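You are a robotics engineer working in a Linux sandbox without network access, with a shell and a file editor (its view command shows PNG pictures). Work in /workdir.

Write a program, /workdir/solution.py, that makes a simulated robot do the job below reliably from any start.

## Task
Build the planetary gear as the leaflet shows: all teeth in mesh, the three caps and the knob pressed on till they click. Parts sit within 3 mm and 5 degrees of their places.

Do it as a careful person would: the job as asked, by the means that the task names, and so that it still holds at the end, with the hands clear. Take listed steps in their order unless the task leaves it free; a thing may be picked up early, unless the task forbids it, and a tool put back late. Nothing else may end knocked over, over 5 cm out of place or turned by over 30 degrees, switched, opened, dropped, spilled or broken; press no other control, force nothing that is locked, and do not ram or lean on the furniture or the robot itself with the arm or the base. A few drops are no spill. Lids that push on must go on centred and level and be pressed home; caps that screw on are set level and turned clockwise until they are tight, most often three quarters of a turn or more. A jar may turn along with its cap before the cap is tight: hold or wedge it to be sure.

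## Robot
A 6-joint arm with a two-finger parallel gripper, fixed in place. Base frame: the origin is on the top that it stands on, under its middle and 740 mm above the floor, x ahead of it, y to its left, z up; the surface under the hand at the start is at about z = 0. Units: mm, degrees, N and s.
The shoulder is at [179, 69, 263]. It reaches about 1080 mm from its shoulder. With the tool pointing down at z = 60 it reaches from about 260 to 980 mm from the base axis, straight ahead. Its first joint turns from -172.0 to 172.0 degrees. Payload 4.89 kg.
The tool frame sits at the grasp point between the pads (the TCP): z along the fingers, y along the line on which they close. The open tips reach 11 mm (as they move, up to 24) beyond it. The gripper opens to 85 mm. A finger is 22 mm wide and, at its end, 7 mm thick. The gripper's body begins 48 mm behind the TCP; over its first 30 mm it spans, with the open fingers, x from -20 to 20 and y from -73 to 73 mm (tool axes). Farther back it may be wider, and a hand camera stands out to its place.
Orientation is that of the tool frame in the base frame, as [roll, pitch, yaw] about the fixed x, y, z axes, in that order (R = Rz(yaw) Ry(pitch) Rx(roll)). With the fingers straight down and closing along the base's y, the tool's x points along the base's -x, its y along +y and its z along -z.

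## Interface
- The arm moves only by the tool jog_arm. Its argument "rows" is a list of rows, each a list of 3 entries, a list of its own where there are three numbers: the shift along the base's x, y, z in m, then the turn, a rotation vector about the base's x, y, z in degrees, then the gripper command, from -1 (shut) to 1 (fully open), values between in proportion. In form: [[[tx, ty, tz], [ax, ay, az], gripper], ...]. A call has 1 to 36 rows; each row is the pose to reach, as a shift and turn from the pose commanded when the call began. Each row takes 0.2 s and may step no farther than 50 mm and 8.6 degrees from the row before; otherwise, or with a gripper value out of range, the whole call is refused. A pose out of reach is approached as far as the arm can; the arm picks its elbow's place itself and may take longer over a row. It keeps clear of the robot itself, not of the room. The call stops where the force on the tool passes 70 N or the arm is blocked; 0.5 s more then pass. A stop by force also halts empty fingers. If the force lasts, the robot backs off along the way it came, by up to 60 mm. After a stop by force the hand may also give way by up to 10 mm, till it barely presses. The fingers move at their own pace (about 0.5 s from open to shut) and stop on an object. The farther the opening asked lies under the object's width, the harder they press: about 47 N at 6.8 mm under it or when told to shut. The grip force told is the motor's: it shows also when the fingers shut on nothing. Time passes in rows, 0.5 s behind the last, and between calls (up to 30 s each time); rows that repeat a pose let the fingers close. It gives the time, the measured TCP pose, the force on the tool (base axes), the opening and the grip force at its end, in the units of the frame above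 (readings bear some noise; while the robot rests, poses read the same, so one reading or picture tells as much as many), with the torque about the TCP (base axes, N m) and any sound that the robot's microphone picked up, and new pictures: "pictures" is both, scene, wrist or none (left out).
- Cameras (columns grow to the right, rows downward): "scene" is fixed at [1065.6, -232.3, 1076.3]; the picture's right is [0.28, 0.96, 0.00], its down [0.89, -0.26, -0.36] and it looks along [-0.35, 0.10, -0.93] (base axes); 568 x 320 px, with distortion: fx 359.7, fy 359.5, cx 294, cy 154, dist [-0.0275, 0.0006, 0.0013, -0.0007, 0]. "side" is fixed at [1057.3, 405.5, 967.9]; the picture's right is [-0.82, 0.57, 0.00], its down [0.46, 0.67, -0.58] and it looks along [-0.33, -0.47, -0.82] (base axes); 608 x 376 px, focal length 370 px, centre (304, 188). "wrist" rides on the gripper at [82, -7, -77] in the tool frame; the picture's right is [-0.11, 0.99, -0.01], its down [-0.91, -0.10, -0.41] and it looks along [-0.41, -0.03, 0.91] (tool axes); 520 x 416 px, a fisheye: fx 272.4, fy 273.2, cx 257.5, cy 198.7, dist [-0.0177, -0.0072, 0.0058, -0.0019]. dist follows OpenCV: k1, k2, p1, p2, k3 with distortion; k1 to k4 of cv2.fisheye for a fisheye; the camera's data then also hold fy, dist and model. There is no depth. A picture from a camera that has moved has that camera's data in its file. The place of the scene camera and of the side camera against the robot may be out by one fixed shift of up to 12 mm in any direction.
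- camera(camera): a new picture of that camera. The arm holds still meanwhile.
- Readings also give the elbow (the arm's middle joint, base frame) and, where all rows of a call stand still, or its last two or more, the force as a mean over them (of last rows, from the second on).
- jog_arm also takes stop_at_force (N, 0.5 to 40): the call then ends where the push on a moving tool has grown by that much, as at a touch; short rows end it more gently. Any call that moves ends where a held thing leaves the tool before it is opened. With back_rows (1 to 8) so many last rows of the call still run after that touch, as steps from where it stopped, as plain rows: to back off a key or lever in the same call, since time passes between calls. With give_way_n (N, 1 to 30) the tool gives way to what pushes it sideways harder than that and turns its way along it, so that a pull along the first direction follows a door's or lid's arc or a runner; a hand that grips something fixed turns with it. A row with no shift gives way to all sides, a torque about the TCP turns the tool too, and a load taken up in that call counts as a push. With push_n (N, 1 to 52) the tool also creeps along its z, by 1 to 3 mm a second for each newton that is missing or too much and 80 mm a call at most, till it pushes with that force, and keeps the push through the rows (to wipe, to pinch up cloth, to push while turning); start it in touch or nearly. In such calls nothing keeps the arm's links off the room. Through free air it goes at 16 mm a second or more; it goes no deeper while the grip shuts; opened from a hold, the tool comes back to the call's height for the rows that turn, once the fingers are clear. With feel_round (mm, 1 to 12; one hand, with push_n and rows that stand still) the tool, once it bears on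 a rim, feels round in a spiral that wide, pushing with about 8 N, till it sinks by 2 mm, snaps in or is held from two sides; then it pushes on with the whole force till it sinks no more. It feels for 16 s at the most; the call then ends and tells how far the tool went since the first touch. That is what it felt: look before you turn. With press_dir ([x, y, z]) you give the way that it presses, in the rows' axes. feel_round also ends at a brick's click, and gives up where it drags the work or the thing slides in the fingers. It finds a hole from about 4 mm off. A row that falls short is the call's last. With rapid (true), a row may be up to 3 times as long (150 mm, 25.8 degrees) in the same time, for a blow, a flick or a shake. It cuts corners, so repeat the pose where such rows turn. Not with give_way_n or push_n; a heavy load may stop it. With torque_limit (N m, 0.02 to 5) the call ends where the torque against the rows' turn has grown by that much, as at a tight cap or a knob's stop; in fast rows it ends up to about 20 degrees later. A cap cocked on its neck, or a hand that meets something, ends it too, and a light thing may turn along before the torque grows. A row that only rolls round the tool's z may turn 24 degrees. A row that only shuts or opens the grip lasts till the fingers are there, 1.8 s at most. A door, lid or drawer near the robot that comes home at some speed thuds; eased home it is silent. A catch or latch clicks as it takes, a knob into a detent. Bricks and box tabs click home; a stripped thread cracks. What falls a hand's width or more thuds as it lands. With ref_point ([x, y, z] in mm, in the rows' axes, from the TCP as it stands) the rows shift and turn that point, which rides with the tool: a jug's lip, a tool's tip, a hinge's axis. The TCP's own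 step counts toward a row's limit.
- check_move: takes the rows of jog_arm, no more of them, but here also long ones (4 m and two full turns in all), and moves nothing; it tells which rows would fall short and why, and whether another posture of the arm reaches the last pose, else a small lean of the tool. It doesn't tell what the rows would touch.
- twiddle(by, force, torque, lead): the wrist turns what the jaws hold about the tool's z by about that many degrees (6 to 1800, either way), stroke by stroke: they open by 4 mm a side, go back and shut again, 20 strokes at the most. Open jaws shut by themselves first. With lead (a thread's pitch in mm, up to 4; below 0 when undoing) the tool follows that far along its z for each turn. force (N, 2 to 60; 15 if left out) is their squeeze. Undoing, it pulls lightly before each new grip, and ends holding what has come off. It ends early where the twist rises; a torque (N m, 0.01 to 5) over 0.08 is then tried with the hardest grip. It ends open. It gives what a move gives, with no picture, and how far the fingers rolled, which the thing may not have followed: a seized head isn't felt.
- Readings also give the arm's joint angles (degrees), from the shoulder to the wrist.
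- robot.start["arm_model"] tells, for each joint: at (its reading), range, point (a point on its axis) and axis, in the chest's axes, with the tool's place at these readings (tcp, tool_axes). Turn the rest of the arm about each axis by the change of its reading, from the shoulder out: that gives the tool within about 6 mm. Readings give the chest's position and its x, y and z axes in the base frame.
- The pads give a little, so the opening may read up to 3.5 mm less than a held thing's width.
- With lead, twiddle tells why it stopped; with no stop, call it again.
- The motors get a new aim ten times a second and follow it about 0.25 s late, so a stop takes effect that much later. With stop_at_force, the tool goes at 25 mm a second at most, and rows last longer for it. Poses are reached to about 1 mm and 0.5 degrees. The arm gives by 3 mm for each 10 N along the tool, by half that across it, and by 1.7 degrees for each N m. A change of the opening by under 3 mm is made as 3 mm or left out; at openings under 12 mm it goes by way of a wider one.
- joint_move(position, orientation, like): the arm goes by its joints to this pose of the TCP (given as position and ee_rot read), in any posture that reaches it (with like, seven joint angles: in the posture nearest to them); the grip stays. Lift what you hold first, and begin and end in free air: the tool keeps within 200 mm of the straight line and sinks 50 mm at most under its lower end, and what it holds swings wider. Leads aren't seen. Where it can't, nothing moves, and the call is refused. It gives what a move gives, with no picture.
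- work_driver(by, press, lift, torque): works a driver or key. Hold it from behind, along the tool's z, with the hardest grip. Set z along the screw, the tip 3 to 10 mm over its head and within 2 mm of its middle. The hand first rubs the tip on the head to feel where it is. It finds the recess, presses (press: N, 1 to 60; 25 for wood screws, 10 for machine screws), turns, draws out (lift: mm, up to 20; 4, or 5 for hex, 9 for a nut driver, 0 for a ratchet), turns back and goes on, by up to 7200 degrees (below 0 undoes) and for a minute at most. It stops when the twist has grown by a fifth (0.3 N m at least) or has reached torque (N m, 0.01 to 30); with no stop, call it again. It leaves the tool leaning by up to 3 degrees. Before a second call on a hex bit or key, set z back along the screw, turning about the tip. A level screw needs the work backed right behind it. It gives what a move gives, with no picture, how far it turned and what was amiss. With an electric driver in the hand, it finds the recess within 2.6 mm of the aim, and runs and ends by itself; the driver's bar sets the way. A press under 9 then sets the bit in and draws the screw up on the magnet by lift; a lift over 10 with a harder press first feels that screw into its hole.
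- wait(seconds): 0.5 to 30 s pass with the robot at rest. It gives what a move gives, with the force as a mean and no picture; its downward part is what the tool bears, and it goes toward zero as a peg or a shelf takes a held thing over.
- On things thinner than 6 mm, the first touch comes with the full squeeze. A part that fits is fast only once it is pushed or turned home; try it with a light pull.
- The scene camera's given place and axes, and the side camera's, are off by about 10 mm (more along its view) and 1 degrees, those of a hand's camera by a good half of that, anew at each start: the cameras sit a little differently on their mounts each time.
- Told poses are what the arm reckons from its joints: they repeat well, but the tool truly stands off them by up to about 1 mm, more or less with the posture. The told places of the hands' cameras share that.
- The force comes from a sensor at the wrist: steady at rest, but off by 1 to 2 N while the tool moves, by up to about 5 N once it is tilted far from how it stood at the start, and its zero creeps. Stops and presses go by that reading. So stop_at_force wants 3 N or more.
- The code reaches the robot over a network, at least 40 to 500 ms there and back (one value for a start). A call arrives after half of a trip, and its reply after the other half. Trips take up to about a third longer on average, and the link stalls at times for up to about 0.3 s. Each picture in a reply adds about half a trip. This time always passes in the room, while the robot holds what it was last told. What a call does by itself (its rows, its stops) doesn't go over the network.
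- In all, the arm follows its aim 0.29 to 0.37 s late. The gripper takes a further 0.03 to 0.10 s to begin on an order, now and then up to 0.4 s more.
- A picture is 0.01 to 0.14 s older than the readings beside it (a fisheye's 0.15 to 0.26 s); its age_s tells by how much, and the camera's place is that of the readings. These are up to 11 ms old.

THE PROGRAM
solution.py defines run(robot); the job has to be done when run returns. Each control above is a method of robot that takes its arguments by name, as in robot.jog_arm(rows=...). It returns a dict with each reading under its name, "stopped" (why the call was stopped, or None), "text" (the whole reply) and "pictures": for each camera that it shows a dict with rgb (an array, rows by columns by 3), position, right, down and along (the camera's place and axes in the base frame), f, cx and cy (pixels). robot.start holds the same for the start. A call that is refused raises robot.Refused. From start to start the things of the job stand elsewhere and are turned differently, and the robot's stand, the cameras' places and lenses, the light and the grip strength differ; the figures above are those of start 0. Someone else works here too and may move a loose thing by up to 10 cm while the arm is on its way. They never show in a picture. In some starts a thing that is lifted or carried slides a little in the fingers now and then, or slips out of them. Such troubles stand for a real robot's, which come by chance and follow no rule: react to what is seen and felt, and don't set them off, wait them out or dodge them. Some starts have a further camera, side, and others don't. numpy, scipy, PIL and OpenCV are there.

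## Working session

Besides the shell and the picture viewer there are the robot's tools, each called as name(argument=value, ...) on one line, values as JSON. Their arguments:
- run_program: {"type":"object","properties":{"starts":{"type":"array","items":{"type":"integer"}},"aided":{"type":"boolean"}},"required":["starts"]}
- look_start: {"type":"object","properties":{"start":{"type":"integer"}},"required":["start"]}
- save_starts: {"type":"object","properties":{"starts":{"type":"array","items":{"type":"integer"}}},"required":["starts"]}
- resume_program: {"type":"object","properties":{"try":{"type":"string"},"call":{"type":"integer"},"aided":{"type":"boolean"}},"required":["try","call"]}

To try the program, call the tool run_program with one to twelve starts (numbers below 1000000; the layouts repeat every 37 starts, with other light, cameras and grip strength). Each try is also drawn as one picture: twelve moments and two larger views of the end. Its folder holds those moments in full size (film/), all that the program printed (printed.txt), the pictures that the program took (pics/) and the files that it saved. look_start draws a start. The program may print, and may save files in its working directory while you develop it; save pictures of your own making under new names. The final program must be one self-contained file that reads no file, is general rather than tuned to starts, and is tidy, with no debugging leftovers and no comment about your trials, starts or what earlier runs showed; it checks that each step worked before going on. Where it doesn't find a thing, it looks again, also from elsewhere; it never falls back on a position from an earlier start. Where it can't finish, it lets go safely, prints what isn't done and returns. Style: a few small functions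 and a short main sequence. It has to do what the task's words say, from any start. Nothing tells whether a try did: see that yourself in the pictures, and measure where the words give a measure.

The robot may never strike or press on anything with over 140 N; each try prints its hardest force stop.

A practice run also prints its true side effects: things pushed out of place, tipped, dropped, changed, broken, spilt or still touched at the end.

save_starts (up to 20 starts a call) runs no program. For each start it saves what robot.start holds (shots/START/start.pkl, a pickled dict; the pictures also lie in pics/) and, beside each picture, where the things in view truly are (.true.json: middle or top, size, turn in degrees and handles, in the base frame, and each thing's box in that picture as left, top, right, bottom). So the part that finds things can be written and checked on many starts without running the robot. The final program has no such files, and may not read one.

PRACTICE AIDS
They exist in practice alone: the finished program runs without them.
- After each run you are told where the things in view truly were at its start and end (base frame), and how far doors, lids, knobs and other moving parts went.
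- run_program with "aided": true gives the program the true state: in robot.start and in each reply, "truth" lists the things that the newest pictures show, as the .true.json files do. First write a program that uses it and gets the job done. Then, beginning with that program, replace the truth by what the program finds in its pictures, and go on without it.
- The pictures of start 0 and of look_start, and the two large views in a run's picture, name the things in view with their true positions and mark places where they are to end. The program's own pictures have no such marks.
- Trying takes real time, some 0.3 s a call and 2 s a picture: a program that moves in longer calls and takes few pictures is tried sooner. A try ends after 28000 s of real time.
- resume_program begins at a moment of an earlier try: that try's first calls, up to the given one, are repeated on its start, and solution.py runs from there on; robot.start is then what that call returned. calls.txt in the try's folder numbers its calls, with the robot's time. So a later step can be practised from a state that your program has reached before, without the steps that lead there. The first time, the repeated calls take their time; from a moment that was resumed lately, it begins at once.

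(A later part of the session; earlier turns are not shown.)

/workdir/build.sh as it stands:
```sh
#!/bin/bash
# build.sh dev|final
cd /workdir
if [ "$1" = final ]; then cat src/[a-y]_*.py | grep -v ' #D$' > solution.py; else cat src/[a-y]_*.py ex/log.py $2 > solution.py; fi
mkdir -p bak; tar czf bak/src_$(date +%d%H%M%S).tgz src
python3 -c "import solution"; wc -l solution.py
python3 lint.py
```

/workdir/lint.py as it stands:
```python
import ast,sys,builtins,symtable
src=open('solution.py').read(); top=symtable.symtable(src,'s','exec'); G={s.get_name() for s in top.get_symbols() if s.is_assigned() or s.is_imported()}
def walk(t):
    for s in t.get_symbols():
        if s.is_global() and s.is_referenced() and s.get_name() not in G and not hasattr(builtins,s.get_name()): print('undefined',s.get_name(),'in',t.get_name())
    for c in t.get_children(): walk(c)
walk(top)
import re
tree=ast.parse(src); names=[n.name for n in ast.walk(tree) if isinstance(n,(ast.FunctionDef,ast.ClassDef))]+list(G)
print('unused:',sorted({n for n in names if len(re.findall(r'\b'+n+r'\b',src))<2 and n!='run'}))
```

View /workdir/runs/034_start157/film.png

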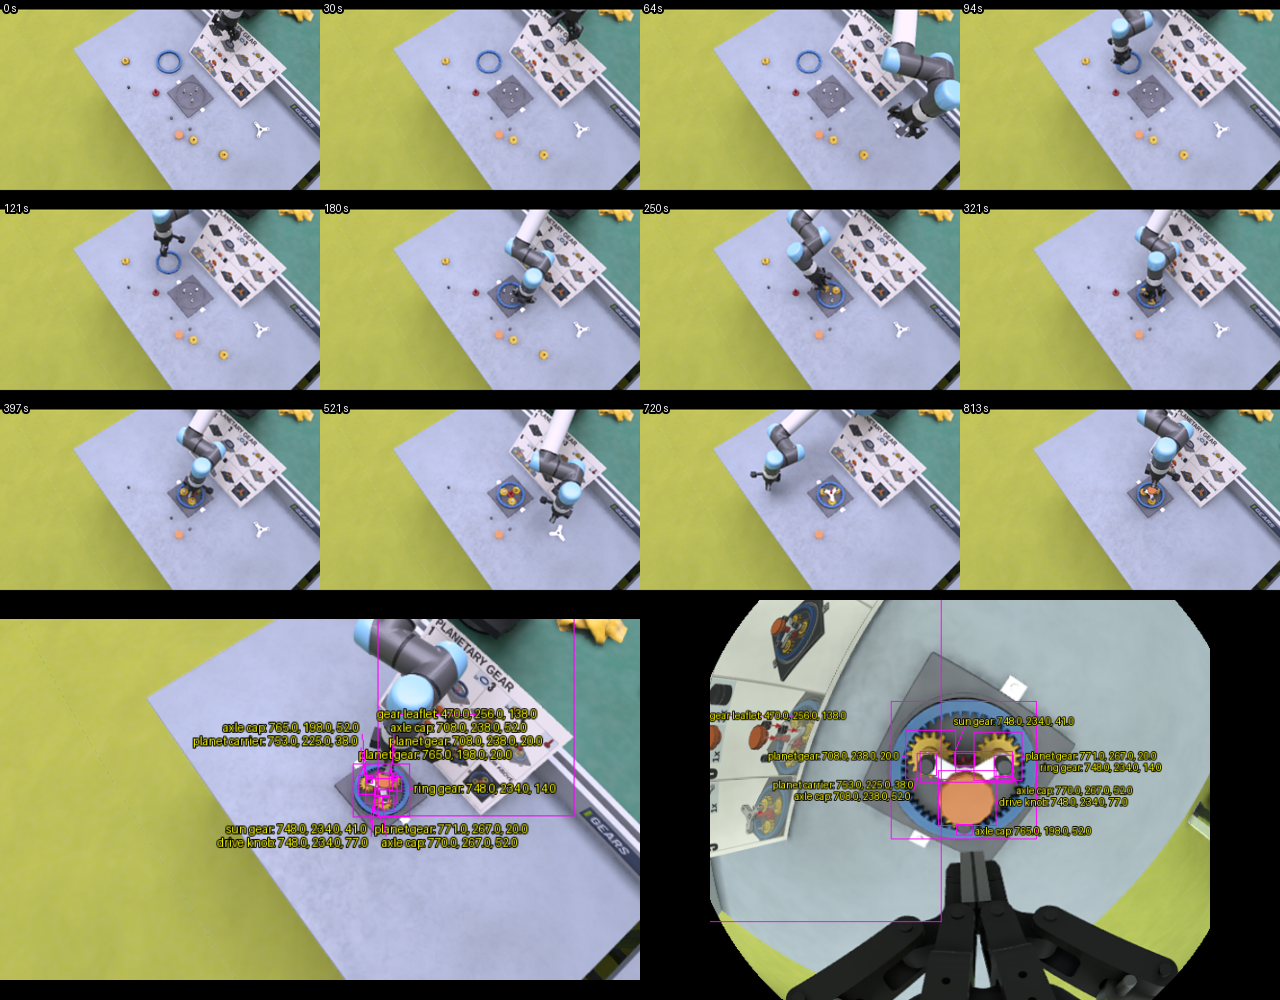

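run_program(starts=[159,160,161,162,163,164,165,166,167,168,169,170])

```text
start 159: the program ran to its end; ended at 530 s after 306 calls; force stops 0; side effects: none; picture: runs/035_start159/film.png
truly, at the start (base frame, mm): ring gear middle [874.0, -188.0, -1.0], turned -62.0 degrees; planet gear middle [473.0, 49.0, 5.0], turned -29.0 degrees; planet gear middle [291.0, -243.0, 5.0], turned -65.0 degrees; planet gear middle [483.0, -350.0, 5.0], turned 99.0 degrees; sun gear middle [728.0, -182.0, 26.0], turned -110.0 degrees; planet carrier middle [266.0, -375.0, -3.0], turned -98.0 degrees; axle cap middle [612.0, -358.0, 0.0], turned 119.0 degrees; axle cap middle [714.0, -250.0, 0.0], turned -22.0 degrees; axle cap middle [746.0, -342.0, 0.0], turned -73.0 degrees; drive knob middle [475.0, -77.0, 4.0], turned 17.0 degrees
truly, at the end (base frame, mm): ring gear middle [556.0, -209.0, 11.0], turned -94.0 degrees; planet gear middle [518.0, -192.0, 17.0], turned -100.0 degrees; planet gear middle [588.0, -186.0, 17.0], turned -52.0 degrees; planet gear middle [559.0, -250.0, 17.0], turned 117.0 degrees; sun gear middle [555.0, -209.0, 39.0], turned -126.0 degrees; planet carrier middle [564.0, -203.0, 36.0], turned -55.0 degrees; axle cap middle [559.0, -249.0, 49.0], turned 63.0 degrees; axle cap middle [588.0, -185.0, 49.0], turned 66.0 degrees; axle cap middle [518.0, -192.0, 49.0], turned -129.0 degrees; drive knob middle [555.0, -209.0, 75.0], turned -9.0 degrees; gear leaflet middle [569.0, -501.0, 125.0], turned -176.0 degrees
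The planetary gear is built.

start 160: the program ran to its end; ended at 499 s after 301 calls; force stops 0; side effects: none; picture: runs/035_start160/film.png
truly, at the start (base frame, mm): ring gear middle [675.0, -333.0, 2.0], turned 57.0 degrees; planet gear middle [860.0, 163.0, 8.0], turned -168.0 degrees; planet gear middle [570.0, 417.0, 8.0], turned 47.0 degrees; planet gear middle [842.0, 23.0, 8.0], turned -114.0 degrees; sun gear middle [878.0, -156.0, 29.0], turned -12.0 degrees; planet carrier middle [626.0, 269.0, 1.0], turned -43.0 degrees; axle cap middle [526.0, -135.0, 3.0], turned 48.0 degrees; axle cap middle [730.0, -118.0, 3.0], turned -134.0 degrees; axle cap middle [697.0, -129.0, 3.0], turned -74.0 degrees; drive knob middle [708.0, 435.0, 7.0], turned 77.0 degrees; gear leaflet middle [410.0, 161.0, 131.0], turned 82.0 degrees
truly, at the end (base frame, mm): ring gear middle [671.0, 30.0, 14.0], turned -68.0 degrees; planet gear middle [687.0, -6.0, 20.0], turned -178.0 degrees; planet gear middle [694.0, 62.0, 20.0], turned -33.0 degrees; planet gear middle [632.0, 34.0, 20.0], turned -106.0 degrees; sun gear middle [671.0, 30.0, 40.0], turned -17.0 degrees; planet carrier middle [677.0, 38.0, 38.0], turned -36.0 degrees; axle cap middle [694.0, 62.0, 51.0], turned 53.0 degrees; axle cap middle [632.0, 34.0, 51.0], turned -4.0 degrees; axle cap middle [687.0, -6.0, 51.0], turned -37.0 degrees; drive knob middle [671.0, 30.0, 76.0], turned 42.0 degrees; gear leaflet middle [410.0, 161.0, 131.0], turned 82.0 degrees
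The planetary gear is built.

start 161: the program ran to its end; ended at 656 s after 332 calls; force stops 0; side effects: none; picture: runs/035_start161/film.png
truly, at the start (base frame, mm): ring gear middle [625.0, -78.0, -2.0], turned 139.0 degrees; planet gear middle [769.0, 426.0, 4.0], turned -105.0 degrees; planet gear middle [886.0, 438.0, 4.0], turned 146.0 degrees; planet gear middle [863.0, 624.0, 4.0], turned -5.0 degrees; sun gear middle [781.0, 126.0, 24.0], turned -160.0 degrees; planet carrier middle [667.0, 585.0, -4.0], turned -74.0 degrees; axle cap middle [813.0, -75.0, -1.0], turned -92.0 degrees; axle cap middle [829.0, 173.0, -1.0], turned 26.0 degrees; axle cap middle [776.0, 358.0, -1.0], turned -166.0 degrees; drive knob middle [645.0, 414.0, 3.0], turned -36.0 degrees; gear leaflet middle [440.0, 304.0, 115.0], turned 80.0 degrees
truly, at the end (base frame, mm): ring gear middle [704.0, 259.0, 10.0], turned 147.0 degrees; planet gear middle [666.0, 264.0, 15.0], turned -105.0 degrees; planet gear middle [719.0, 225.0, 15.0], turned -154.0 degrees; planet gear middle [727.0, 290.0, 15.0], turned -178.0 degrees; sun gear middle [704.0, 260.0, 35.0], turned -167.0 degrees; planet carrier middle [708.0, 250.0, 33.0], turned -156.0 degrees; axle cap middle [727.0, 290.0, 45.0], turned 52.0 degrees; axle cap middle [719.0, 224.0, 45.0], turned -27.0 degrees; axle cap middle [666.0, 264.0, 45.0], turned -68.0 degrees; drive knob middle [704.0, 260.0, 69.0], turned -72.0 degrees; gear leaflet middle [440.0, 304.0, 115.0], turned 80.0 degrees
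Going on with the ring: the ring seems to have moved.
The planetary gear is built.

start 162: the program ran to its end; ended at 516 s after 309 calls; force stops 0; side effects: none; picture: runs/035_start162/film.png
truly, at the start (base frame, mm): ring gear middle [610.0, 3.0, -2.0], turned -165.0 degrees; planet gear middle [821.0, 392.0, 4.0], turned -4.0 degrees; planet gear middle [577.0, 659.0, 4.0], turned -166.0 degrees; planet gear middle [544.0, 214.0, 4.0], turned -1.0 degrees; sun gear middle [741.0, 79.0, 26.0], turned 35.0 degrees; planet carrier middle [654.0, 504.0, -4.0], turned -104.0 degrees; axle cap middle [790.0, 203.0, -1.0], turned -76.0 degrees; axle cap middle [665.0, 175.0, -1.0], turned -25.0 degrees; axle cap middle [700.0, 172.0, -1.0], turned 96.0 degrees; drive knob middle [854.0, 503.0, 3.0], turned 22.0 degrees; gear leaflet middle [392.0, 308.0, 121.0], turned 94.0 degrees
truly, at the end (base frame, mm): ring gear middle [678.0, 329.0, 11.0], turned -107.0 degrees; planet gear middle [636.0, 326.0, 17.0], turned -91.0 degrees; planet gear middle [697.0, 368.0, 17.0], turned 101.0 degrees; planet gear middle [702.0, 294.0, 17.0], turned -91.0 degrees; sun gear middle [679.0, 329.0, 39.0], turned 78.0 degrees; planet carrier middle [684.0, 320.0, 36.0], turned -146.0 degrees; axle cap middle [697.0, 367.0, 50.0], turned -114.0 degrees; axle cap middle [636.0, 326.0, 50.0], turned -33.0 degrees; axle cap middle [702.0, 294.0, 50.0], turned 126.0 degrees; drive knob middle [679.0, 329.0, 76.0], turned 11.0 degrees; gear leaflet middle [392.0, 308.0, 121.0], turned 94.0 degrees
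The planetary gear is built.

start 163: the program ran to its end; ended at 691 s after 357 calls; force stops 0; side effects: none; picture: runs/035_start163/film.png
truly, at the start (base frame, mm): ring gear middle [698.0, -48.0, 3.0], turned -147.0 degrees; planet gear middle [579.0, 457.0, 9.0], turned -34.0 degrees; planet gear middle [780.0, 568.0, 9.0], turned 53.0 degrees; planet gear middle [830.0, 688.0, 9.0], turned 45.0 degrees; sun gear middle [863.0, 174.0, 31.0], turned -5.0 degrees; planet carrier middle [599.0, 611.0, 1.0], turned -142.0 degrees; axle cap middle [938.0, 104.0, 4.0], turned 62.0 degrees; axle cap middle [877.0, 327.0, 4.0], turned -92.0 degrees; axle cap middle [704.0, 129.0, 4.0], turned -13.0 degrees; drive knob middle [931.0, 525.0, 8.0], turned 0.0 degrees; gear leaflet middle [445.0, 171.0, 122.0], turned 88.0 degrees
truly, at the end (base frame, mm): ring gear middle [732.0, 300.0, 15.0], turned 21.0 degrees; planet gear middle [690.0, 298.0, 22.0], turned -89.0 degrees; planet gear middle [754.0, 265.0, 22.0], turned 79.0 degrees; planet gear middle [752.0, 337.0, 22.0], turned 55.0 degrees; sun gear middle [732.0, 300.0, 43.0], turned 10.0 degrees; planet carrier middle [738.0, 291.0, 41.0], turned -148.0 degrees; axle cap middle [752.0, 337.0, 54.0], turned 49.0 degrees; axle cap middle [690.0, 299.0, 54.0], turned 44.0 degrees; axle cap middle [754.0, 264.0, 54.0], turned -26.0 degrees; drive knob middle [732.0, 300.0, 80.0], turned 93.0 degrees; gear leaflet middle [445.0, 171.0, 122.0], turned 88.0 degrees
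Going on with the planet: the part slipped out of the fingers.
The planetary gear is built.

start 164: the program ran to its end; ended at 587 s after 318 calls; force stops 0; side effects: none; picture: runs/035_start164/film.png
truly, at the start (base frame, mm): ring gear middle [712.0, -55.0, 3.0], turned 78.0 degrees; planet gear middle [628.0, 367.0, 9.0], turned -41.0 degrees; planet gear middle [752.0, 586.0, 9.0], turned 154.0 degrees; planet gear middle [861.0, 98.0, 9.0], turned 171.0 degrees; sun gear middle [975.0, -109.0, 28.0], turned 28.0 degrees; planet carrier middle [763.0, 435.0, 1.0], turned -51.0 degrees; axle cap middle [846.0, 235.0, 4.0], turned 113.0 degrees; axle cap middle [657.0, 481.0, 4.0], turned -61.0 degrees; axle cap middle [917.0, 190.0, 4.0], turned 92.0 degrees; drive knob middle [601.0, 241.0, 8.0], turned -179.0 degrees; gear leaflet middle [425.0, 234.0, 119.0], turned 87.0 degrees
truly, at the end (base frame, mm): ring gear middle [719.0, 214.0, 14.0], turned 24.0 degrees; planet gear middle [681.0, 213.0, 20.0], turned -81.0 degrees; planet gear middle [737.0, 247.0, 20.0], turned 135.0 degrees; planet gear middle [738.0, 181.0, 20.0], turned 136.0 degrees; sun gear middle [719.0, 214.0, 39.0], turned 119.0 degrees; planet carrier middle [724.0, 222.0, 37.0], turned -30.0 degrees; axle cap middle [681.0, 213.0, 49.0], turned -95.0 degrees; axle cap middle [737.0, 246.0, 49.0], turned 30.0 degrees; axle cap middle [738.0, 181.0, 49.0], turned 120.0 degrees; drive knob middle [719.0, 214.0, 73.0], turned -169.0 degrees; gear leaflet middle [425.0, 234.0, 119.0], turned 87.0 degrees
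The planetary gear is built.

start 165: the program ran to its end; ended at 516 s after 309 calls; force stops 0; side effects: none; picture: runs/035_start165/film.png
truly, at the start (base frame, mm): ring gear middle [255.0, 796.0, 3.0], turned -71.0 degrees; planet gear middle [307.0, 226.0, 9.0], turned 96.0 degrees; planet gear middle [291.0, 436.0, 9.0], turned -92.0 degrees; planet gear middle [213.0, 388.0, 9.0], turned 150.0 degrees; sun gear middle [96.0, 605.0, 30.0], turned -22.0 degrees; planet carrier middle [-11.0, 399.0, 1.0], turned 3.0 degrees; axle cap middle [50.0, 532.0, 4.0], turned 176.0 degrees; axle cap middle [277.0, 966.0, 4.0], turned 77.0 degrees; axle cap middle [44.0, 761.0, 4.0], turned 20.0 degrees; drive knob middle [323.0, 316.0, 8.0], turned 168.0 degrees; gear leaflet middle [504.0, 580.0, 121.0], turned -82.0 degrees
truly, at the end (base frame, mm): ring gear middle [219.0, 603.0, 15.0], turned -16.0 degrees; planet gear middle [201.0, 568.0, 21.0], turned 106.0 degrees; planet gear middle [260.0, 604.0, 21.0], turned -36.0 degrees; planet gear middle [199.0, 637.0, 21.0], turned 108.0 degrees; sun gear middle [220.0, 603.0, 41.0], turned -70.0 degrees; planet carrier middle [214.0, 612.0, 39.0], turned 32.0 degrees; axle cap middle [259.0, 604.0, 52.0], turned -154.0 degrees; axle cap middle [201.0, 568.0, 52.0], turned 70.0 degrees; axle cap middle [199.0, 637.0, 52.0], turned -54.0 degrees; drive knob middle [220.0, 603.0, 77.0], turned -170.0 degrees; gear leaflet middle [504.0, 580.0, 121.0], turned -82.0 degrees
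The planetary gear is built.

start 166: the program ran to its end; ended at 625 s after 330 calls; force stops 0; side effects: none; picture: runs/035_start166/film.png
truly, at the start (base frame, mm): ring gear middle [668.0, -95.0, 5.0], turned 45.0 degrees; planet gear middle [730.0, 449.0, 11.0], turned 109.0 degrees; planet gear middle [629.0, 752.0, 11.0], turned 66.0 degrees; planet gear middle [900.0, 568.0, 11.0], turned 67.0 degrees; sun gear middle [779.0, 146.0, 31.0], turned -167.0 degrees; planet carrier middle [436.0, 624.0, 3.0], turned 23.0 degrees; axle cap middle [646.0, 187.0, 6.0], turned -90.0 degrees; axle cap middle [571.0, 417.0, 6.0], turned -42.0 degrees; axle cap middle [833.0, 28.0, 6.0], turned -141.0 degrees; drive knob middle [616.0, 155.0, 10.0], turned 133.0 degrees; gear leaflet middle [374.0, 199.0, 135.0], turned 92.0 degrees
truly, at the end (base frame, mm): ring gear middle [664.0, 288.0, 17.0], turned 44.0 degrees; planet gear middle [625.0, 288.0, 23.0], turned 26.0 degrees; planet gear middle [683.0, 323.0, 23.0], turned 49.0 degrees; planet gear middle [684.0, 255.0, 23.0], turned 122.0 degrees; sun gear middle [665.0, 288.0, 43.0], turned -135.0 degrees; planet carrier middle [669.0, 297.0, 41.0], turned -30.0 degrees; axle cap middle [625.0, 288.0, 54.0], turned -173.0 degrees; axle cap middle [684.0, 254.0, 54.0], turned -180.0 degrees; axle cap middle [683.0, 323.0, 54.0], turned -170.0 degrees; drive knob middle [665.0, 288.0, 78.0], turned 121.0 degrees; gear leaflet middle [374.0, 199.0, 135.0], turned 92.0 degrees
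The planetary gear is built.

start 167: the program ran to its end; ended at 968 s after 499 calls; force stops 0; side effects: none; picture: runs/035_start167/film.png
truly, at the start (base frame, mm): ring gear middle [585.0, -66.0, -3.0], turned 79.0 degrees; planet gear middle [539.0, 74.0, 3.0], turned -155.0 degrees; planet gear middle [806.0, 376.0, 3.0], turned 53.0 degrees; planet gear middle [556.0, 323.0, 3.0], turned -106.0 degrees; sun gear middle [944.0, -59.0, 25.0], turned 76.0 degrees; planet carrier middle [546.0, 453.0, -5.0], turned -76.0 degrees; axle cap middle [790.0, 115.0, -2.0], turned 56.0 degrees; axle cap middle [782.0, 303.0, -2.0], turned 129.0 degrees; axle cap middle [681.0, 554.0, -2.0], turned -144.0 degrees; drive knob middle [792.0, 43.0, 2.0], turned 93.0 degrees
truly, at the end (base frame, mm): ring gear middle [676.0, 207.0, 10.0], turned 34.0 degrees; planet gear middle [699.0, 173.0, 16.0], turned -129.0 degrees; planet gear middle [693.0, 245.0, 16.0], turned 159.0 degrees; planet gear middle [634.0, 205.0, 16.0], turned -9.0 degrees; sun gear middle [676.0, 208.0, 37.0], turned 96.0 degrees; planet carrier middle [681.0, 199.0, 34.0], turned -146.0 degrees; axle cap middle [693.0, 244.0, 48.0], turned 144.0 degrees; axle cap middle [634.0, 204.0, 48.0], turned 132.0 degrees; axle cap middle [699.0, 173.0, 48.0], turned -168.0 degrees; drive knob middle [676.0, 208.0, 74.0], turned 117.0 degrees; gear leaflet middle [383.0, 221.0, 117.0], turned 91.0 degrees
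Going on with the ring: the part slipped out of the fingers.
Going on with the carrier: the carrier does not go down on its seat.
Going on with the carrier: the carrier does not go down on its seat.
The planetary gear is built.

start 168: the program ran to its end; ended at 514 s after 316 calls; force stops 0; side effects: none; picture: runs/035_start168/film.png
truly, at the start (base frame, mm): ring gear middle [552.0, -34.0, 4.0], turned -28.0 degrees; planet gear middle [667.0, 625.0, 10.0], turned 67.0 degrees; planet gear middle [817.0, 423.0, 10.0], turned 111.0 degrees; planet gear middle [621.0, 494.0, 10.0], turned -158.0 degrees; sun gear middle [787.0, -89.0, 31.0], turned 132.0 degrees; planet carrier middle [516.0, 600.0, 2.0], turned -148.0 degrees; axle cap middle [718.0, 157.0, 5.0], turned 138.0 degrees; axle cap middle [631.0, 120.0, 5.0], turned 1.0 degrees; axle cap middle [600.0, 728.0, 5.0], turned -160.0 degrees; drive knob middle [908.0, 235.0, 9.0], turned -114.0 degrees; gear leaflet middle [426.0, 302.0, 123.0], turned 85.0 degrees
truly, at the end (base frame, mm): ring gear middle [677.0, 313.0, 16.0], turned -36.0 degrees; planet gear middle [697.0, 349.0, 22.0], turned 18.0 degrees; planet gear middle [637.0, 312.0, 22.0], turned -6.0 degrees; planet gear middle [699.0, 279.0, 22.0], turned 91.0 degrees; sun gear middle [678.0, 313.0, 43.0], turned 146.0 degrees; planet carrier middle [683.0, 304.0, 41.0], turned -149.0 degrees; axle cap middle [637.0, 312.0, 54.0], turned 50.0 degrees; axle cap middle [699.0, 278.0, 54.0], turned -11.0 degrees; axle cap middle [697.0, 348.0, 54.0], turned 159.0 degrees; drive knob middle [678.0, 313.0, 79.0], turned -106.0 degrees; gear leaflet middle [426.0, 302.0, 123.0], turned 85.0 degrees
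The planetary gear is built.

start 169: the program ran to its end; ended at 772 s after 389 calls; force stops 0; side effects: none; picture: runs/035_start169/film.png
truly, at the start (base frame, mm): ring gear middle [644.0, 45.0, -2.0], turned 98.0 degrees; planet gear middle [856.0, 341.0, 4.0], turned 177.0 degrees; planet gear middle [808.0, 425.0, 4.0], turned 13.0 degrees; planet gear middle [640.0, 421.0, 4.0], turned -99.0 degrees; sun gear middle [544.0, 349.0, 25.0], turned 20.0 degrees; planet carrier middle [659.0, 537.0, -4.0], turned 122.0 degrees; axle cap middle [783.0, -35.0, -1.0], turned 162.0 degrees; axle cap middle [680.0, 700.0, -1.0], turned 110.0 degrees; axle cap middle [836.0, 214.0, -1.0], turned 162.0 degrees; drive knob middle [759.0, 126.0, 3.0], turned 165.0 degrees
truly, at the end (base frame, mm): ring gear middle [697.0, 275.0, 10.0], turned 149.0 degrees; planet gear middle [719.0, 241.0, 16.0], turned 147.0 degrees; planet gear middle [716.0, 312.0, 16.0], turned 75.0 degrees; planet gear middle [657.0, 273.0, 16.0], turned -45.0 degrees; sun gear middle [698.0, 275.0, 37.0], turned 17.0 degrees; planet carrier middle [687.0, 275.0, 35.0], turned 93.0 degrees; axle cap middle [720.0, 241.0, 48.0], turned 137.0 degrees; axle cap middle [716.0, 312.0, 48.0], turned 83.0 degrees; axle cap middle [657.0, 273.0, 48.0], turned 23.0 degrees; drive knob middle [698.0, 275.0, 74.0], turned -177.0 degrees; gear leaflet middle [412.0, 311.0, 114.0], turned 88.0 degrees
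Going on with the planet: the part slipped out of the fingers.
Going on with the planet: the planet seems to have moved.
The planetary gear is built.

start 170: the program ran to its end; ended at 600 s after 315 calls; force stops 0; side effects: none; picture: runs/035_start170/film.png
truly, at the start (base frame, mm): ring gear middle [177.0, -711.0, 6.0], turned -156.0 degrees; planet gear middle [611.0, -523.0, 12.0], turned 179.0 degrees; planet gear middle [819.0, -387.0, 12.0], turned -60.0 degrees; planet gear middle [703.0, -407.0, 12.0], turned -78.0 degrees; sun gear middle [124.0, -884.0, 33.0], turned 26.0 degrees; planet carrier middle [591.0, -431.0, 4.0], turned -157.0 degrees; axle cap middle [423.0, -799.0, 7.0], turned -135.0 degrees; axle cap middle [278.0, -854.0, 7.0], turned -115.0 degrees; axle cap middle [648.0, -618.0, 7.0], turned 63.0 degrees; drive knob middle [567.0, -672.0, 11.0], turned 21.0 degrees; gear leaflet middle [263.0, -364.0, 142.0], turned 43.0 degrees
truly, at the end (base frame, mm): ring gear middle [436.0, -585.0, 18.0], turned -40.0 degrees; planet gear middle [409.0, -555.0, 24.0], turned 145.0 degrees; planet gear middle [476.0, -578.0, 24.0], turned -119.0 degrees; planet gear middle [423.0, -624.0, 24.0], turned 169.0 degrees; sun gear middle [437.0, -585.0, 45.0], turned 54.0 degrees; planet carrier middle [446.0, -583.0, 42.0], turned -79.0 degrees; axle cap middle [410.0, -555.0, 55.0], turned -18.0 degrees; axle cap middle [476.0, -577.0, 55.0], turned -148.0 degrees; axle cap middle [423.0, -624.0, 55.0], turned 87.0 degrees; drive knob middle [437.0, -585.0, 81.0], turned 46.0 degrees; gear leaflet middle [263.0, -364.0, 142.0], turned 43.0 degrees
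The planetary gear is built.
```

```bash
cd /workdir && ./build.sh dev && cat summ.py | head -30; awk '{print}' runs/035_start167/calls.txt | sed -n '255,262p'; ls runs/035_start167/pics | grep png | tr '\n' ' '
```

```text
1525 solution.py
unused: ['__getattr__']
import sys,glob,re
for d in sorted(glob.glob(f'runs/{sys.argv[1]}_*'),key=lambda d:int(d.split('start')[1])):
    try: L=open(d+'/log.txt').read().splitlines()
    except: print(d,'no log'); continue
    P=open(d+'/printed.txt').read().strip().splitlines()
    print(d[5:],'|',P[-1][:110] if P else '','| felt',sum('  felt' in l for l in L),L[-1][:8])
    st=''
    for i,l in enumerate(L):
        if l.startswith('STEP'): st=re.search(r"kind='(\w+)', axle=(\w+)",l).group(1,2)
        if l.startswith('TROUBLE') and len(sys.argv)>2: print('     ',*st,l[8:].replace('; the commanded pose is now the measured one','').replace('the arm did not get there ','')[:110])
255 508.8 s jog_arm
256 510.7 s jog_arm
257 511.4 s check_move
258 514.5 s jog_arm
259 517.3 s jog_arm
260 519.0 s jog_arm
261 520.9 s jog_arm
262 521.2 s check_move
000_scene.png 000_side.png 000_wrist.png 002_scene.png 003_side.png 004_wrist.png 008_wrist.png 012_wrist.png 017_wrist.png 020_wrist.png 024_wrist.png 030_wrist.png 034_wrist.png 038_wrist.png 042_wrist.png 046_wrist.png 050_wrist.png 056_wrist.png 062_wrist.png 066_wrist.png 070_wrist.png 074_wrist.png 078_wrist.png 081_wrist.png 086_wrist.png 092_wrist.png 095_wrist.png 107_wrist.png 111_wrist.png 114_wrist.png 120_wrist.png 123_wrist.png 144_wrist.png 148_wrist.png 151_wrist.png 156_wrist.png 160_wrist.png 180_wrist.png 184_wrist.png 187_wrist.png 192_wrist.png 196_wrist.png 208_wrist.png 223_wrist.png 226_wrist.png 229_wrist.png 234_wrist.png 238_wrist.png 260_wrist.png 263_wrist.png 266_wrist.png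 272_wrist.png 275_wrist.png 287_wrist.png 303_wrist.png 306_wrist.png 309_wrist.png 313_wrist.png 316_wrist.png 320_wrist.png 324_wrist.png 329_wrist.png 332_wrist.png 341_wrist.png 357_wrist.png 360_wrist.png 363_wrist.png 366_wrist.png 369_wrist.png 373_wrist.png 376_wrist.png 381_wrist.png 385_wrist.png 400_wrist.png 403_wrist.png 407_wrist.png 412_wrist.png 415_wrist.png 422_wrist.png 436_wrist.png 439_wrist.png 442_wrist.png 447_wrist.png 450_wrist.png 464_wrist.png 477_wrist.png 480_wrist.png 483_wrist.png 489_wrist.png 492_wrist.png 505_wrist.png 518_wrist.png 522_wrist.png 527_wrist.png 530_wrist.png 537_wrist.png 
```

run_program(starts=[157,167], aided=true)

```text
start 157: the program ran to its end; ended at 626 s after 352 calls; force stops 0; side effects: none; picture: runs/036_start157/film.png
truly, at the start (base frame, mm): ring gear middle [691.0, -7.0, 2.0], turned 90.0 degrees; planet gear middle [848.0, 583.0, 8.0], turned -150.0 degrees; planet gear middle [883.0, -185.0, 8.0], turned 174.0 degrees; planet gear middle [910.0, 425.0, 8.0], turned 174.0 degrees; sun gear middle [882.0, 93.0, 29.0], turned -49.0 degrees; planet carrier middle [602.0, 618.0, 0.0], turned 172.0 degrees; axle cap middle [915.0, 260.0, 3.0], turned 45.0 degrees; axle cap middle [975.0, -39.0, 3.0], turned -29.0 degrees; axle cap middle [882.0, 371.0, 3.0], turned -126.0 degrees; drive knob middle [949.0, 354.0, 7.0], turned -149.0 degrees; gear leaflet middle [470.0, 256.0, 138.0], turned 85.0 degrees
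truly, at the end (base frame, mm): ring gear middle [748.0, 234.0, 14.0], turned -31.0 degrees; planet gear middle [765.0, 198.0, 20.0], turned -79.0 degrees; planet gear middle [771.0, 267.0, 20.0], turned -104.0 degrees; planet gear middle [708.0, 237.0, 20.0], turned -78.0 degrees; sun gear middle [748.0, 234.0, 41.0], turned -46.0 degrees; planet carrier middle [738.0, 235.0, 38.0], turned 85.0 degrees; axle cap middle [708.0, 238.0, 52.0], turned 177.0 degrees; axle cap middle [770.0, 267.0, 52.0], turned -112.0 degrees; axle cap middle [765.0, 198.0, 52.0], turned -164.0 degrees; drive knob middle [748.0, 234.0, 77.0], turned -82.0 degrees; gear leaflet middle [470.0, 256.0, 138.0], turned 85.0 degrees
Going on with the planet: the part slipped out of the fingers.
The planetary gear is built.

start 167: the program ran to its end; ended at 1798 s after 910 calls; force stops 0; side effects: none; picture: runs/036_start167/film.png
truly, at the start (base frame, mm): ring gear middle [585.0, -66.0, -3.0], turned 79.0 degrees; planet gear middle [539.0, 74.0, 3.0], turned -155.0 degrees; planet gear middle [806.0, 376.0, 3.0], turned 53.0 degrees; planet gear middle [556.0, 323.0, 3.0], turned -106.0 degrees; sun gear middle [944.0, -59.0, 25.0], turned 76.0 degrees; planet carrier middle [546.0, 453.0, -5.0], turned -76.0 degrees; axle cap middle [790.0, 115.0, -2.0], turned 56.0 degrees; axle cap middle [782.0, 303.0, -2.0], turned 129.0 degrees; axle cap middle [681.0, 554.0, -2.0], turned -144.0 degrees; drive knob middle [792.0, 43.0, 2.0], turned 93.0 degrees
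truly, at the end (base frame, mm): ring gear middle [676.0, 208.0, 10.0], turned 12.0 degrees; planet gear middle [699.0, 174.0, 16.0], turned 100.0 degrees; planet gear middle [694.0, 244.0, 16.0], turned -46.0 degrees; planet gear middle [634.0, 205.0, 16.0], turned 146.0 degrees; sun gear middle [676.0, 208.0, 37.0], turned 80.0 degrees; planet carrier middle [681.0, 199.0, 34.0], turned -146.0 degrees; axle cap middle [693.0, 244.0, 48.0], turned -31.0 degrees; axle cap middle [634.0, 204.0, 48.0], turned 129.0 degrees; axle cap middle [699.0, 173.0, 48.0], turned -170.0 degrees; drive knob middle [676.0, 208.0, 74.0], turned 121.0 degrees; gear leaflet middle [383.0, 221.0, 117.0], turned 91.0 degrees
Going on with the ring: the part slipped out of the fingers.
Going on with the planet: the planet seems to have moved.
Going on with the cap: the cap was hemmed in.
Going on with the cap: no cap is in sight.
Going on with the cap: the cap was hemmed in.
Going on with the cap: no cap is in sight.
Going on with the cap: no cap is in sight.
Going on with the cap: no cap is in sight.
The planetary gear is built.
```

```bash
cd /workdir && grep -n "STEP\|TROUBLE" runs/036_start167/log.txt | cut -c1-110; n=$(grep -n "kind='cap'" runs/036_start167/log.txt | sed -n 3p | cut -d: -f1); sed -n "$n,+75p" runs/036_start167/log.txt | cut -c1-210
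```

```text
9:STEP Step(kind='ring', axle=None, height=0, entry=48) 75.6
17:TROUBLE the part slipped out of the fingers 96.5 None
21:STEP Step(kind='ring', axle=None, height=0, entry=48) 109.3
46:STEP Step(kind='ring', axle=None, height=0, entry=48) 233.2
72:STEP Step(kind='planet', axle=0, height=0, entry=48) 356.3
88:STEP Step(kind='planet', axle=120, height=0, entry=48) 416.5
94:TROUBLE the planet seems to have moved 425.6 None
98:STEP Step(kind='planet', axle=120, height=0, entry=48) 437.9
116:STEP Step(kind='planet', axle=240, height=0, entry=48) 533.4
143:STEP Step(kind='sun', axle=None, height=0, entry=27) 641.8
161:STEP Step(kind='carrier', axle=None, height=27, entry=41) 701.9
181:STEP Step(kind='cap', axle=0, height=37, entry=11) 760.1
200:STEP Step(kind='cap', axle=120, height=37, entry=11) 804.7
224:STEP Step(kind='cap', axle=240, height=37, entry=11) 867.6
235:TROUBLE the cap was hemmed in 934.2 None
240:STEP Step(kind='cap', axle=240, height=37, entry=11) 948.8
260:TROUBLE no cap is in sight 1055.0 None
265:STEP Step(kind='cap', axle=240, height=37, entry=11) 1067.9
275:TROUBLE the cap was hemmed in 1121.9 None
280:STEP Step(kind='cap', axle=240, height=37, entry=11) 1136.6
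303:TROUBLE no cap is in sight 1267.4 None
308:STEP Step(kind='cap', axle=240, height=37, entry=11) 1280.5
334:TROUBLE no cap is in sight 1432.3 None
339:STEP Step(kind='cap', axle=240, height=37, entry=11) 1445.4
368:TROUBLE no cap is in sight 1635.7 None
373:STEP Step(kind='cap', axle=240, height=37, entry=11) 1648.7
396:STEP Step(kind='knob', axle=None, height=58, entry=11) 1745.8
STEP Step(kind='cap', axle=240, height=37, entry=11) 867.6
  loose 81 knob(793,40)1.4 cap(792,113)1.4
  loose 82 knob(791,44)1.5
  loose 83 carrier(686,160)1.0 knob(791,44)1.5
  loose 84 knob(794,45)1.5 carrier(686,160)1.0
  loose 85 knob(794,45)1.5 carrier(686,160)1.0
  loose 86 knob(790,40)1.4 cap(789,112)1.4
  loose 87 knob(790,40)1.4 cap(789,112)1.4
  examine 87 (302.58,10.70,-7.44) yaw 0.0 tilt 0.0 0.04
  any way 90 (298.50,5.49,17.48) yaw 151.7 tilt 101.1 0.27 TRUE-EST [327.69 197.75  32.06] yaw 129.0 tilt 0
  ends [91, 92] [1.  1.  0.7]
TROUBLE the cap was hemmed in 934.2 None
  loose 93 carrier(407,34)0.9 cap(302,4)1.0 knob(790,40)1.4 cap(789,112)1.4
  seated 94 [ 1.72 -1.63 -0.  ] 0.14 TRUE-EST [  5.04 -72.05  -2.61] yaw -170.0 tilt 0
  darkness 0.9559097 0.7040438
  loose 94 carrier(407,34)0.9 cap(302,4)1.0 knob(790,40)1.4 cap(789,112)1.4
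STEP Step(kind='cap', axle=240, height=37, entry=11) 948.8
  change 69 95 [766.32 300.23  16.44] 0.05346638 TRUE-EST [ -67.32 -127.23   23.56] yaw -170.0 tilt 0
  loose 96 knob(789,41)1.5 carrier(407,34)0.9 cap(302,4)1.0
  loose 97 knob(793,40)1.4 cap(793,113)1.3 carrier(407,34)0.9 cap(302,4)1.0
  loose 98 cap(789,112)1.4 carrier(683,176)1.1 knob(793,40)1.4 carrier(407,34)0.9 cap(302,4)1.0
  loose 99 knob(795,46)1.4 cap(793,119)1.4 carrier(666,244)0.9 carrier(407,34)0.9 cap(302,4)1.0
  loose 100 knob(795,46)1.4 cap(793,119)1.4 carrier(666,244)0.9
  loose 101 cap(747,313)0.9 knob(795,46)1.4 cap(793,119)1.4 carrier(666,244)0.9
  loose 102 cap(788,111)1.4 knob(795,46)1.4 carrier(666,244)0.9
  loose 103 knob(790,40)1.4 cap(789,112)1.4
  loose 104 knob(792,43)1.4 carrier(670,227)1.1 cap(790,116)1.2
  loose 105 knob(792,47)1.4 cap(791,120)1.4 carrier(670,227)1.1
  loose 106 cap(585,301)1.0 knob(792,47)1.4 cap(791,120)1.4
  loose 107 knob(792,47)1.4 cap(791,120)1.4
  loose 108 knob(790,43)1.5 cap(789,117)1.3
  loose 109 knob(793,40)1.4 cap(792,111)1.4
  loose 110 knob(790,43)1.5
  loose 111 cap(307,6)1.0 knob(790,43)1.5
  loose 112 knob(796,43)1.4 cap(795,116)1.4 carrier(697,236)1.0 cap(307,6)1.0
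  loose 113 knob(797,49)1.3 cap(795,116)1.4 carrier(697,236)1.0 cap(307,6)1.0
TROUBLE no cap is in sight 1055.0 None
  loose 114 knob(798,49)1.3 cap(795,116)1.4 carrier(697,236)1.0 cap(307,6)1.0
  seated 115 [ 0.23 -2.11  0.  ] 0.09 TRUE-EST [  5.04 -72.05  -2.61] yaw -170.0 tilt 0
  darkness 0.9703551 0.72146475
  loose 115 knob(793,39)1.4 cap(792,111)1.4 cap(307,6)1.0
STEP Step(kind='cap', axle=240, height=37, entry=11) 1067.9
  change 69 116 [767.39 299.3   16.44] 0.054208457 TRUE-EST [ -68.39 -126.3    23.56] yaw -170.0 tilt 0
  loose 117 knob(790,41)1.5 cap(307,6)1.0
  loose 118 knob(793,41)1.4 cap(793,113)1.3 cap(307,6)1.0
  loose 119 cap(789,112)1.4 carrier(683,176)1.1 knob(793,41)1.4 cap(307,6)1.0
  loose 120 knob(795,46)1.4 cap(793,119)1.4 carrier(687,248)1.1 cap(307,6)1.0
  loose 121 knob(795,46)1.4 cap(793,119)1.4 carrier(687,248)1.1
  examine 121 (301.87,8.25,-7.44) yaw 0.0 tilt 0.0 0.05
  any way 124 (298.58,4.90,17.93) yaw -102.8 tilt 101.1 0.27 TRUE-EST [327.61 198.34  31.62] yaw 129.0 tilt 0
  ends [125, 126] [1.   0.99 0.7 ]
TROUBLE the cap was hemmed in 1121.9 None
  loose 127 carrier(408,33)0.9 cap(305,5)1.0 knob(795,46)1.4 cap(793,119)1.4 carrier(687,248)1.1
  seated 128 [ 1.72 -1.71 -0.  ] 0.13 TRUE-EST [  5.04 -72.05  -2.61] yaw -170.0 tilt 0
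  darkness 0.9478693 0.7208186
  loose 128 carrier(408,33)0.9 cap(305,5)1.0 knob(795,46)1.4 cap(793,119)1.4
STEP Step(kind='cap', axle=240, height=37, entry=11) 1136.6
  change 69 129 [767.39 299.3   16.44] 0.051515028 TRUE-EST [ -68.39 -126.3    23.56] yaw -170.0 tilt 0
  loose 130 knob(789,41)1.5 carrier(408,33)0.9 cap(305,5)1.0
  loose 131 knob(793,41)1.4 cap(792,113)1.3 carrier(408,33)0.9 cap(305,5)1.0
  loose 132 cap(789,112)1.4 carrier(683,176)1.1 knob(793,41)1.4 carrier(408,33)0.9 cap(305,5)1.0
  loose 133 knob(794,46)1.4 cap(793,119)1.4 carrier(686,248)1.1 carrier(408,33)0.9 cap(305,5)1.0
  loose 134 knob(794,46)1.4 cap(793,119)1.4 carrier(686,248)1.1
  loose 135 knob(794,46)1.4 cap(793,119)1.4 carrier(686,248)1.1
  loose 136 knob(791,41)1.4 cap(789,112)1.4
  loose 137 knob(792,43)1.4
  loose 138 knob(792,47)1.4 cap(791,120)1.4
  loose 139 cap(584,302)1.0 knob(792,47)1.4 cap(791,120)1.4
  loose 140 knob(792,47)1.4 cap(791,120)1.4
  loose 141 knob(790,43)1.5 cap(788,117)1.3
  loose 142 knob(790,43)1.5 cap(788,117)1.3
  examine 142 (302.90,-41.23,-7.44) yaw 0.0 tilt 0.0 0.01
  any way 145 (297.67,-39.69,10.74) yaw 98.4 tilt 91.2 0.15 TRUE-EST [328.36 242.99  37.43] yaw 129.0 tilt 0
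  loose 146 knob(790,43)1.5 cap(788,117)1.3
  loose 147 knob(792,40)1.4 cap(792,111)1.4
  loose 148 knob(790,43)1.5 cap(788,117)1.3
```

```bash
cd /workdir && cat src/f_spot.py; cat mont.py
```

```text
# Hue and its spread for the coloured parts.
HUES = {"ring": (217, 30), "planet": (47, 14), "knob": (26, 13), "sun": (0, 18)}
# From above, a part fills the band between the first two radii and leaves the other one free.
FOOTPRINTS = {"ring": (66, 76, 84, 96), "planet": (8, 19, 33, 42), "knob": (0, 19, 30, 40),
              "sun": (0, 14, 30, 40), "carrier": (9, 15, 40, 60), "cap": (0, 6, 17, 24)}
Sighting = namedtuple("Sighting", "kind pose match")
LIKELY = 1.05   # the match from which a sighting is taken for a real part


def likeness(rgb, shown, cell):
    """For each kind of part, how much each pixel looks like it against the grey bench."""
    grey = rgb[shown & (rgb.min(2) > 0.68 * rgb.max(2))]
    bench = np.percentile(grey, 65, axis=0) if len(grey) else np.full(3, 160)
    hue, saturation, light = cv2.split(cv2.cvtColor(np.float32((rgb + 6) / (bench + 6)), cv2.COLOR_RGB2HSV))
    vivid = np.clip((saturation - 0.17) / 0.15, 0, 1) * np.clip(light * 10 - 2, 0, 1)
    ambient = cv2.medianBlur(np.uint8(np.clip(light * 150, 1, 255)), int(77 / cell) | 1) / 150
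    maps = {kind: vivid * np.exp(-(wrapped(hue - mean) / spread) ** 2) for kind, (mean, spread) in HUES.items()}
    maps["knob"] = np.maximum(maps["knob"], maps["planet"] * (rgb[..., 0] > 250))   # glare turns orange into yellow
    maps["cap"] = (1 - vivid) * np.clip((0.85 - light / ambient) / 0.2, 0, 1)
    maps["carrier"] = (1 - vivid) * np.clip((light / np.maximum(ambient, 0.85) - 1.01) / 0.05, 0, 1)
    return maps


def band_mean(image, shown, inner, outer):
    distance = norm(grid(0, np.ceil(outer), 1), axis=-1)
    band = np.float32((distance >= inner) & (distance <= outer))
    total, count = (cv2.filter2D(np.float32(layer), -1, band) for layer in (image * shown, shown))
    return total / np.maximum(count, 0.8 * band.sum())


def blots(view, bench_z, scale):
    """Kind, place and strength of each patch that has a part's colour and about its size."""
    cell = 2.5
    ground = grid(view.pose[:2, 3], min(1.5 * view.pose[2, 3], 500), cell)
    rgb, shown = view.colours(at_height(ground, bench_z + 12))
    for kind, image in likeness(rgb, shown, cell).items():
        radii = np.array(FOOTPRINTS[kind]) * scale / cell
        score = band_mean(image, shown, *radii[:2]) - 1.2 * band_mean(image, shown, *radii[2:])
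        score = cv2.GaussianBlur(score, (0, 0), 1)
        for at in peaks(score - 0.4, int(radii[2]) * 2 + 1):
            yield kind, ground[at], score[at]


def dark_changes(old, new, shown):
    """How much each dark grey pixel of the new picture differs from all that was near it in the old one."""
    before, after, near = np.log(old.max(2) + 20), np.log(new.max(2) + 20), np.ones((5, 5))
    after -= np.median((after - before)[shown])
    dark = (after < np.percentile(after[shown], 30) + 0.35) & (np.ptp(new, axis=2) < 35)
    return dark * np.clip(np.maximum(cv2.erode(before, near) - after, after - cv2.dilate(before, near)), 0, 0.3)


def fit_upright(view, shape, pose, radius):
    """Finds a part that stands near the pose; gives its pose and how well the edges agree."""
    pixel = norm(view.pose[:3, 3] - pose[:3, 3]) / view.lens["f"]
    pose = search([view], shape, turns_of(shape, pose, 2 * pixel), radius, 1.5 * pixel)
    pose = refine([view], shape, pose, (5, 5, 0, 0, 0, 5))
    return pose, view.agreement(shape, pose)


def silhouette_cost(view, kind, shape, foot):
    """A cost of poses near the foot that is the lower, the better the shape covers just the part's colour."""
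    cell = shape.radius ** 0.5 / 3
    rgb, shown = view.colours(at_height(grid(foot[:2], 70 * cell, cell), foot[2]))
    gain = np.float32((0.4 - likeness(rgb, shown, cell)[kind]) * shown * cell ** 2 / shape.radius ** 2)
    circle = at_height(polar(0.87 if kind in TEETH else 1, np.arange(0, 360, 30)), 0)
    lumps = np.array([apply(turn, np.vstack([end + radius * circle for end in ends]))
                      for turn, *ends, radius in shape.lumps])
    eye = view.pose[:3, 3] - foot

    def cost(pose):
        rays, cover = apply(pose, lumps) - foot - eye, np.zeros(gain.shape, np.uint8)
        for lump in 70 + (eye[:2] - rays[..., :2] * eye[2] / np.minimum(rays[..., 2:], -9)) / cell:
            cv2.fillConvexPoly(cover, cv2.convexHull(np.int32(lump * 16)), 1, shift=4)
        return gain[cover > 0].sum()
    return cost


def outlined_poses(views, kind, shape, foot):
    """Poses above the foot, any way up, in which the shape covers the part's colour; the best first."""
    costs, middle = [silhouette_cost(view, kind, shape, foot) for view in views], frame((0, 0, -shape.height / 2))

    def settled(start):
        least, step = descend(lambda trial: sum(cost(nudged(start, trial) @ middle) for cost in costs),
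                              np.zeros(6), (10, 10, 15, 20, 20, 20))
        return least, nudged(start, step) @ middle
    poses = by_cost(settled(frame(foot + (0, 0, 20), (0, 0, way)) @ frame(turn=(0, tilt, 0)))
                    for way, tilt in product(range(0, 360, 30), (5, 50, 90, 130, 175)))
    return [pose for k, pose in enumerate(poses) if all(tilt_of(inv(pose) @ other) > 6 for other in poses[:k])]


def level_poses(views, shape, rough):
    """The best upright pose and the best upside-down one near a rough pose."""
    middle = apply(rough, (0, 0, shape.height / 2))
    ways_up = [turns_of(shape, frame(middle, (flip, 0, 0)) @ frame((0, 0, -shape.height / 2)))[:8] for flip in (0, 180)]
    return [search(views, shape, [raised(pose, z) for pose in poses for z in range(-15, 10, 3)], 9)
            for poses in ways_up]


def rolled_poses(views, shape, point, floors):
    """Poses of a small round part that stands or lies on one of the floors, in line with the point; the best first."""
    eye, upright = views[0].pose[:3, 3], frame((0, 0, -shape.height / 2))
    middles = eye + np.outer(floors + shape.radius - eye[2], point - eye) / (point - eye)[2]
    rests = [upright], [spin(way) @ frame(turn=(0, 90, 0)) @ upright for way in range(0, 180, 18)]
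    poses = (search(views, shape, [frame(middle + (x, y, 0)) @ way for way in ways], 6, 1.2)
             for middle, x, y, ways in product(middles, (-5, 5), (-5, 5), rests))
    return by_cost((-agreement(views, shape, pose), pose) for pose in poses)


def sharpened(views, shape, pose):
    """A rough pose moved onto the pictures' edges."""
    pose = search(views, shape, [raised(turned, z) for turned in turns_of(shape, pose)[:8] for z in (-2, 0, 2)], 3)
    return refine(views, shape, pose, (4, 4, 4, 9, 9, 9), (4, 3, 2, 2))


def likeliest(views, shape, poses, can_rest):
    """Of the poses near these rough ones, the one that explains the most edges the best."""
    def evidence(pose):
        total = sum(view.agreement(shape, pose) * len(view.outline(shape, pose)[0]) ** 0.5 for view in views)
        return total if can_rest(pose) else total / 5

    middle = frame((0, 0, shape.height / 2))
    jolts = [np.zeros(6), *np.diag((0, 0, 5, 12, 12, 0))[2:5], *np.diag((0, 0, -5, -12, -12, 0))[2:5]]
    for _ in range(3):
        best = max((sharpened(views, shape, pose) for pose in poses), key=evidence)
        poses = [nudged(best @ middle, jolt) @ inv(middle) for jolt in jolts]
    return best


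import sys,cv2,numpy as np,glob
def mont(ims,cols,out='v/m.png',scale=1):
    h=max(i.shape[0] for i in ims); w=max(i.shape[1] for i in ims)
    ims=[cv2.copyMakeBorder(i,0,h-i.shape[0],0,w-i.shape[1],cv2.BORDER_CONSTANT) for i in ims]
    while len(ims)%cols: ims.append(np.zeros_like(ims[0]))
    m=np.vstack([np.hstack(ims[r:r+cols]) for r in range(0,len(ims),cols)])
    if scale!=1: m=cv2.resize(m,None,fx=scale,fy=scale,interpolation=cv2.INTER_CUBIC if scale>1 else cv2.INTER_AREA)
    cv2.imwrite(out,m)
if __name__=='__main__':
    mont([cv2.imread(f) for f in sys.argv[3:]],int(sys.argv[1]),scale=float(sys.argv[2]))
```

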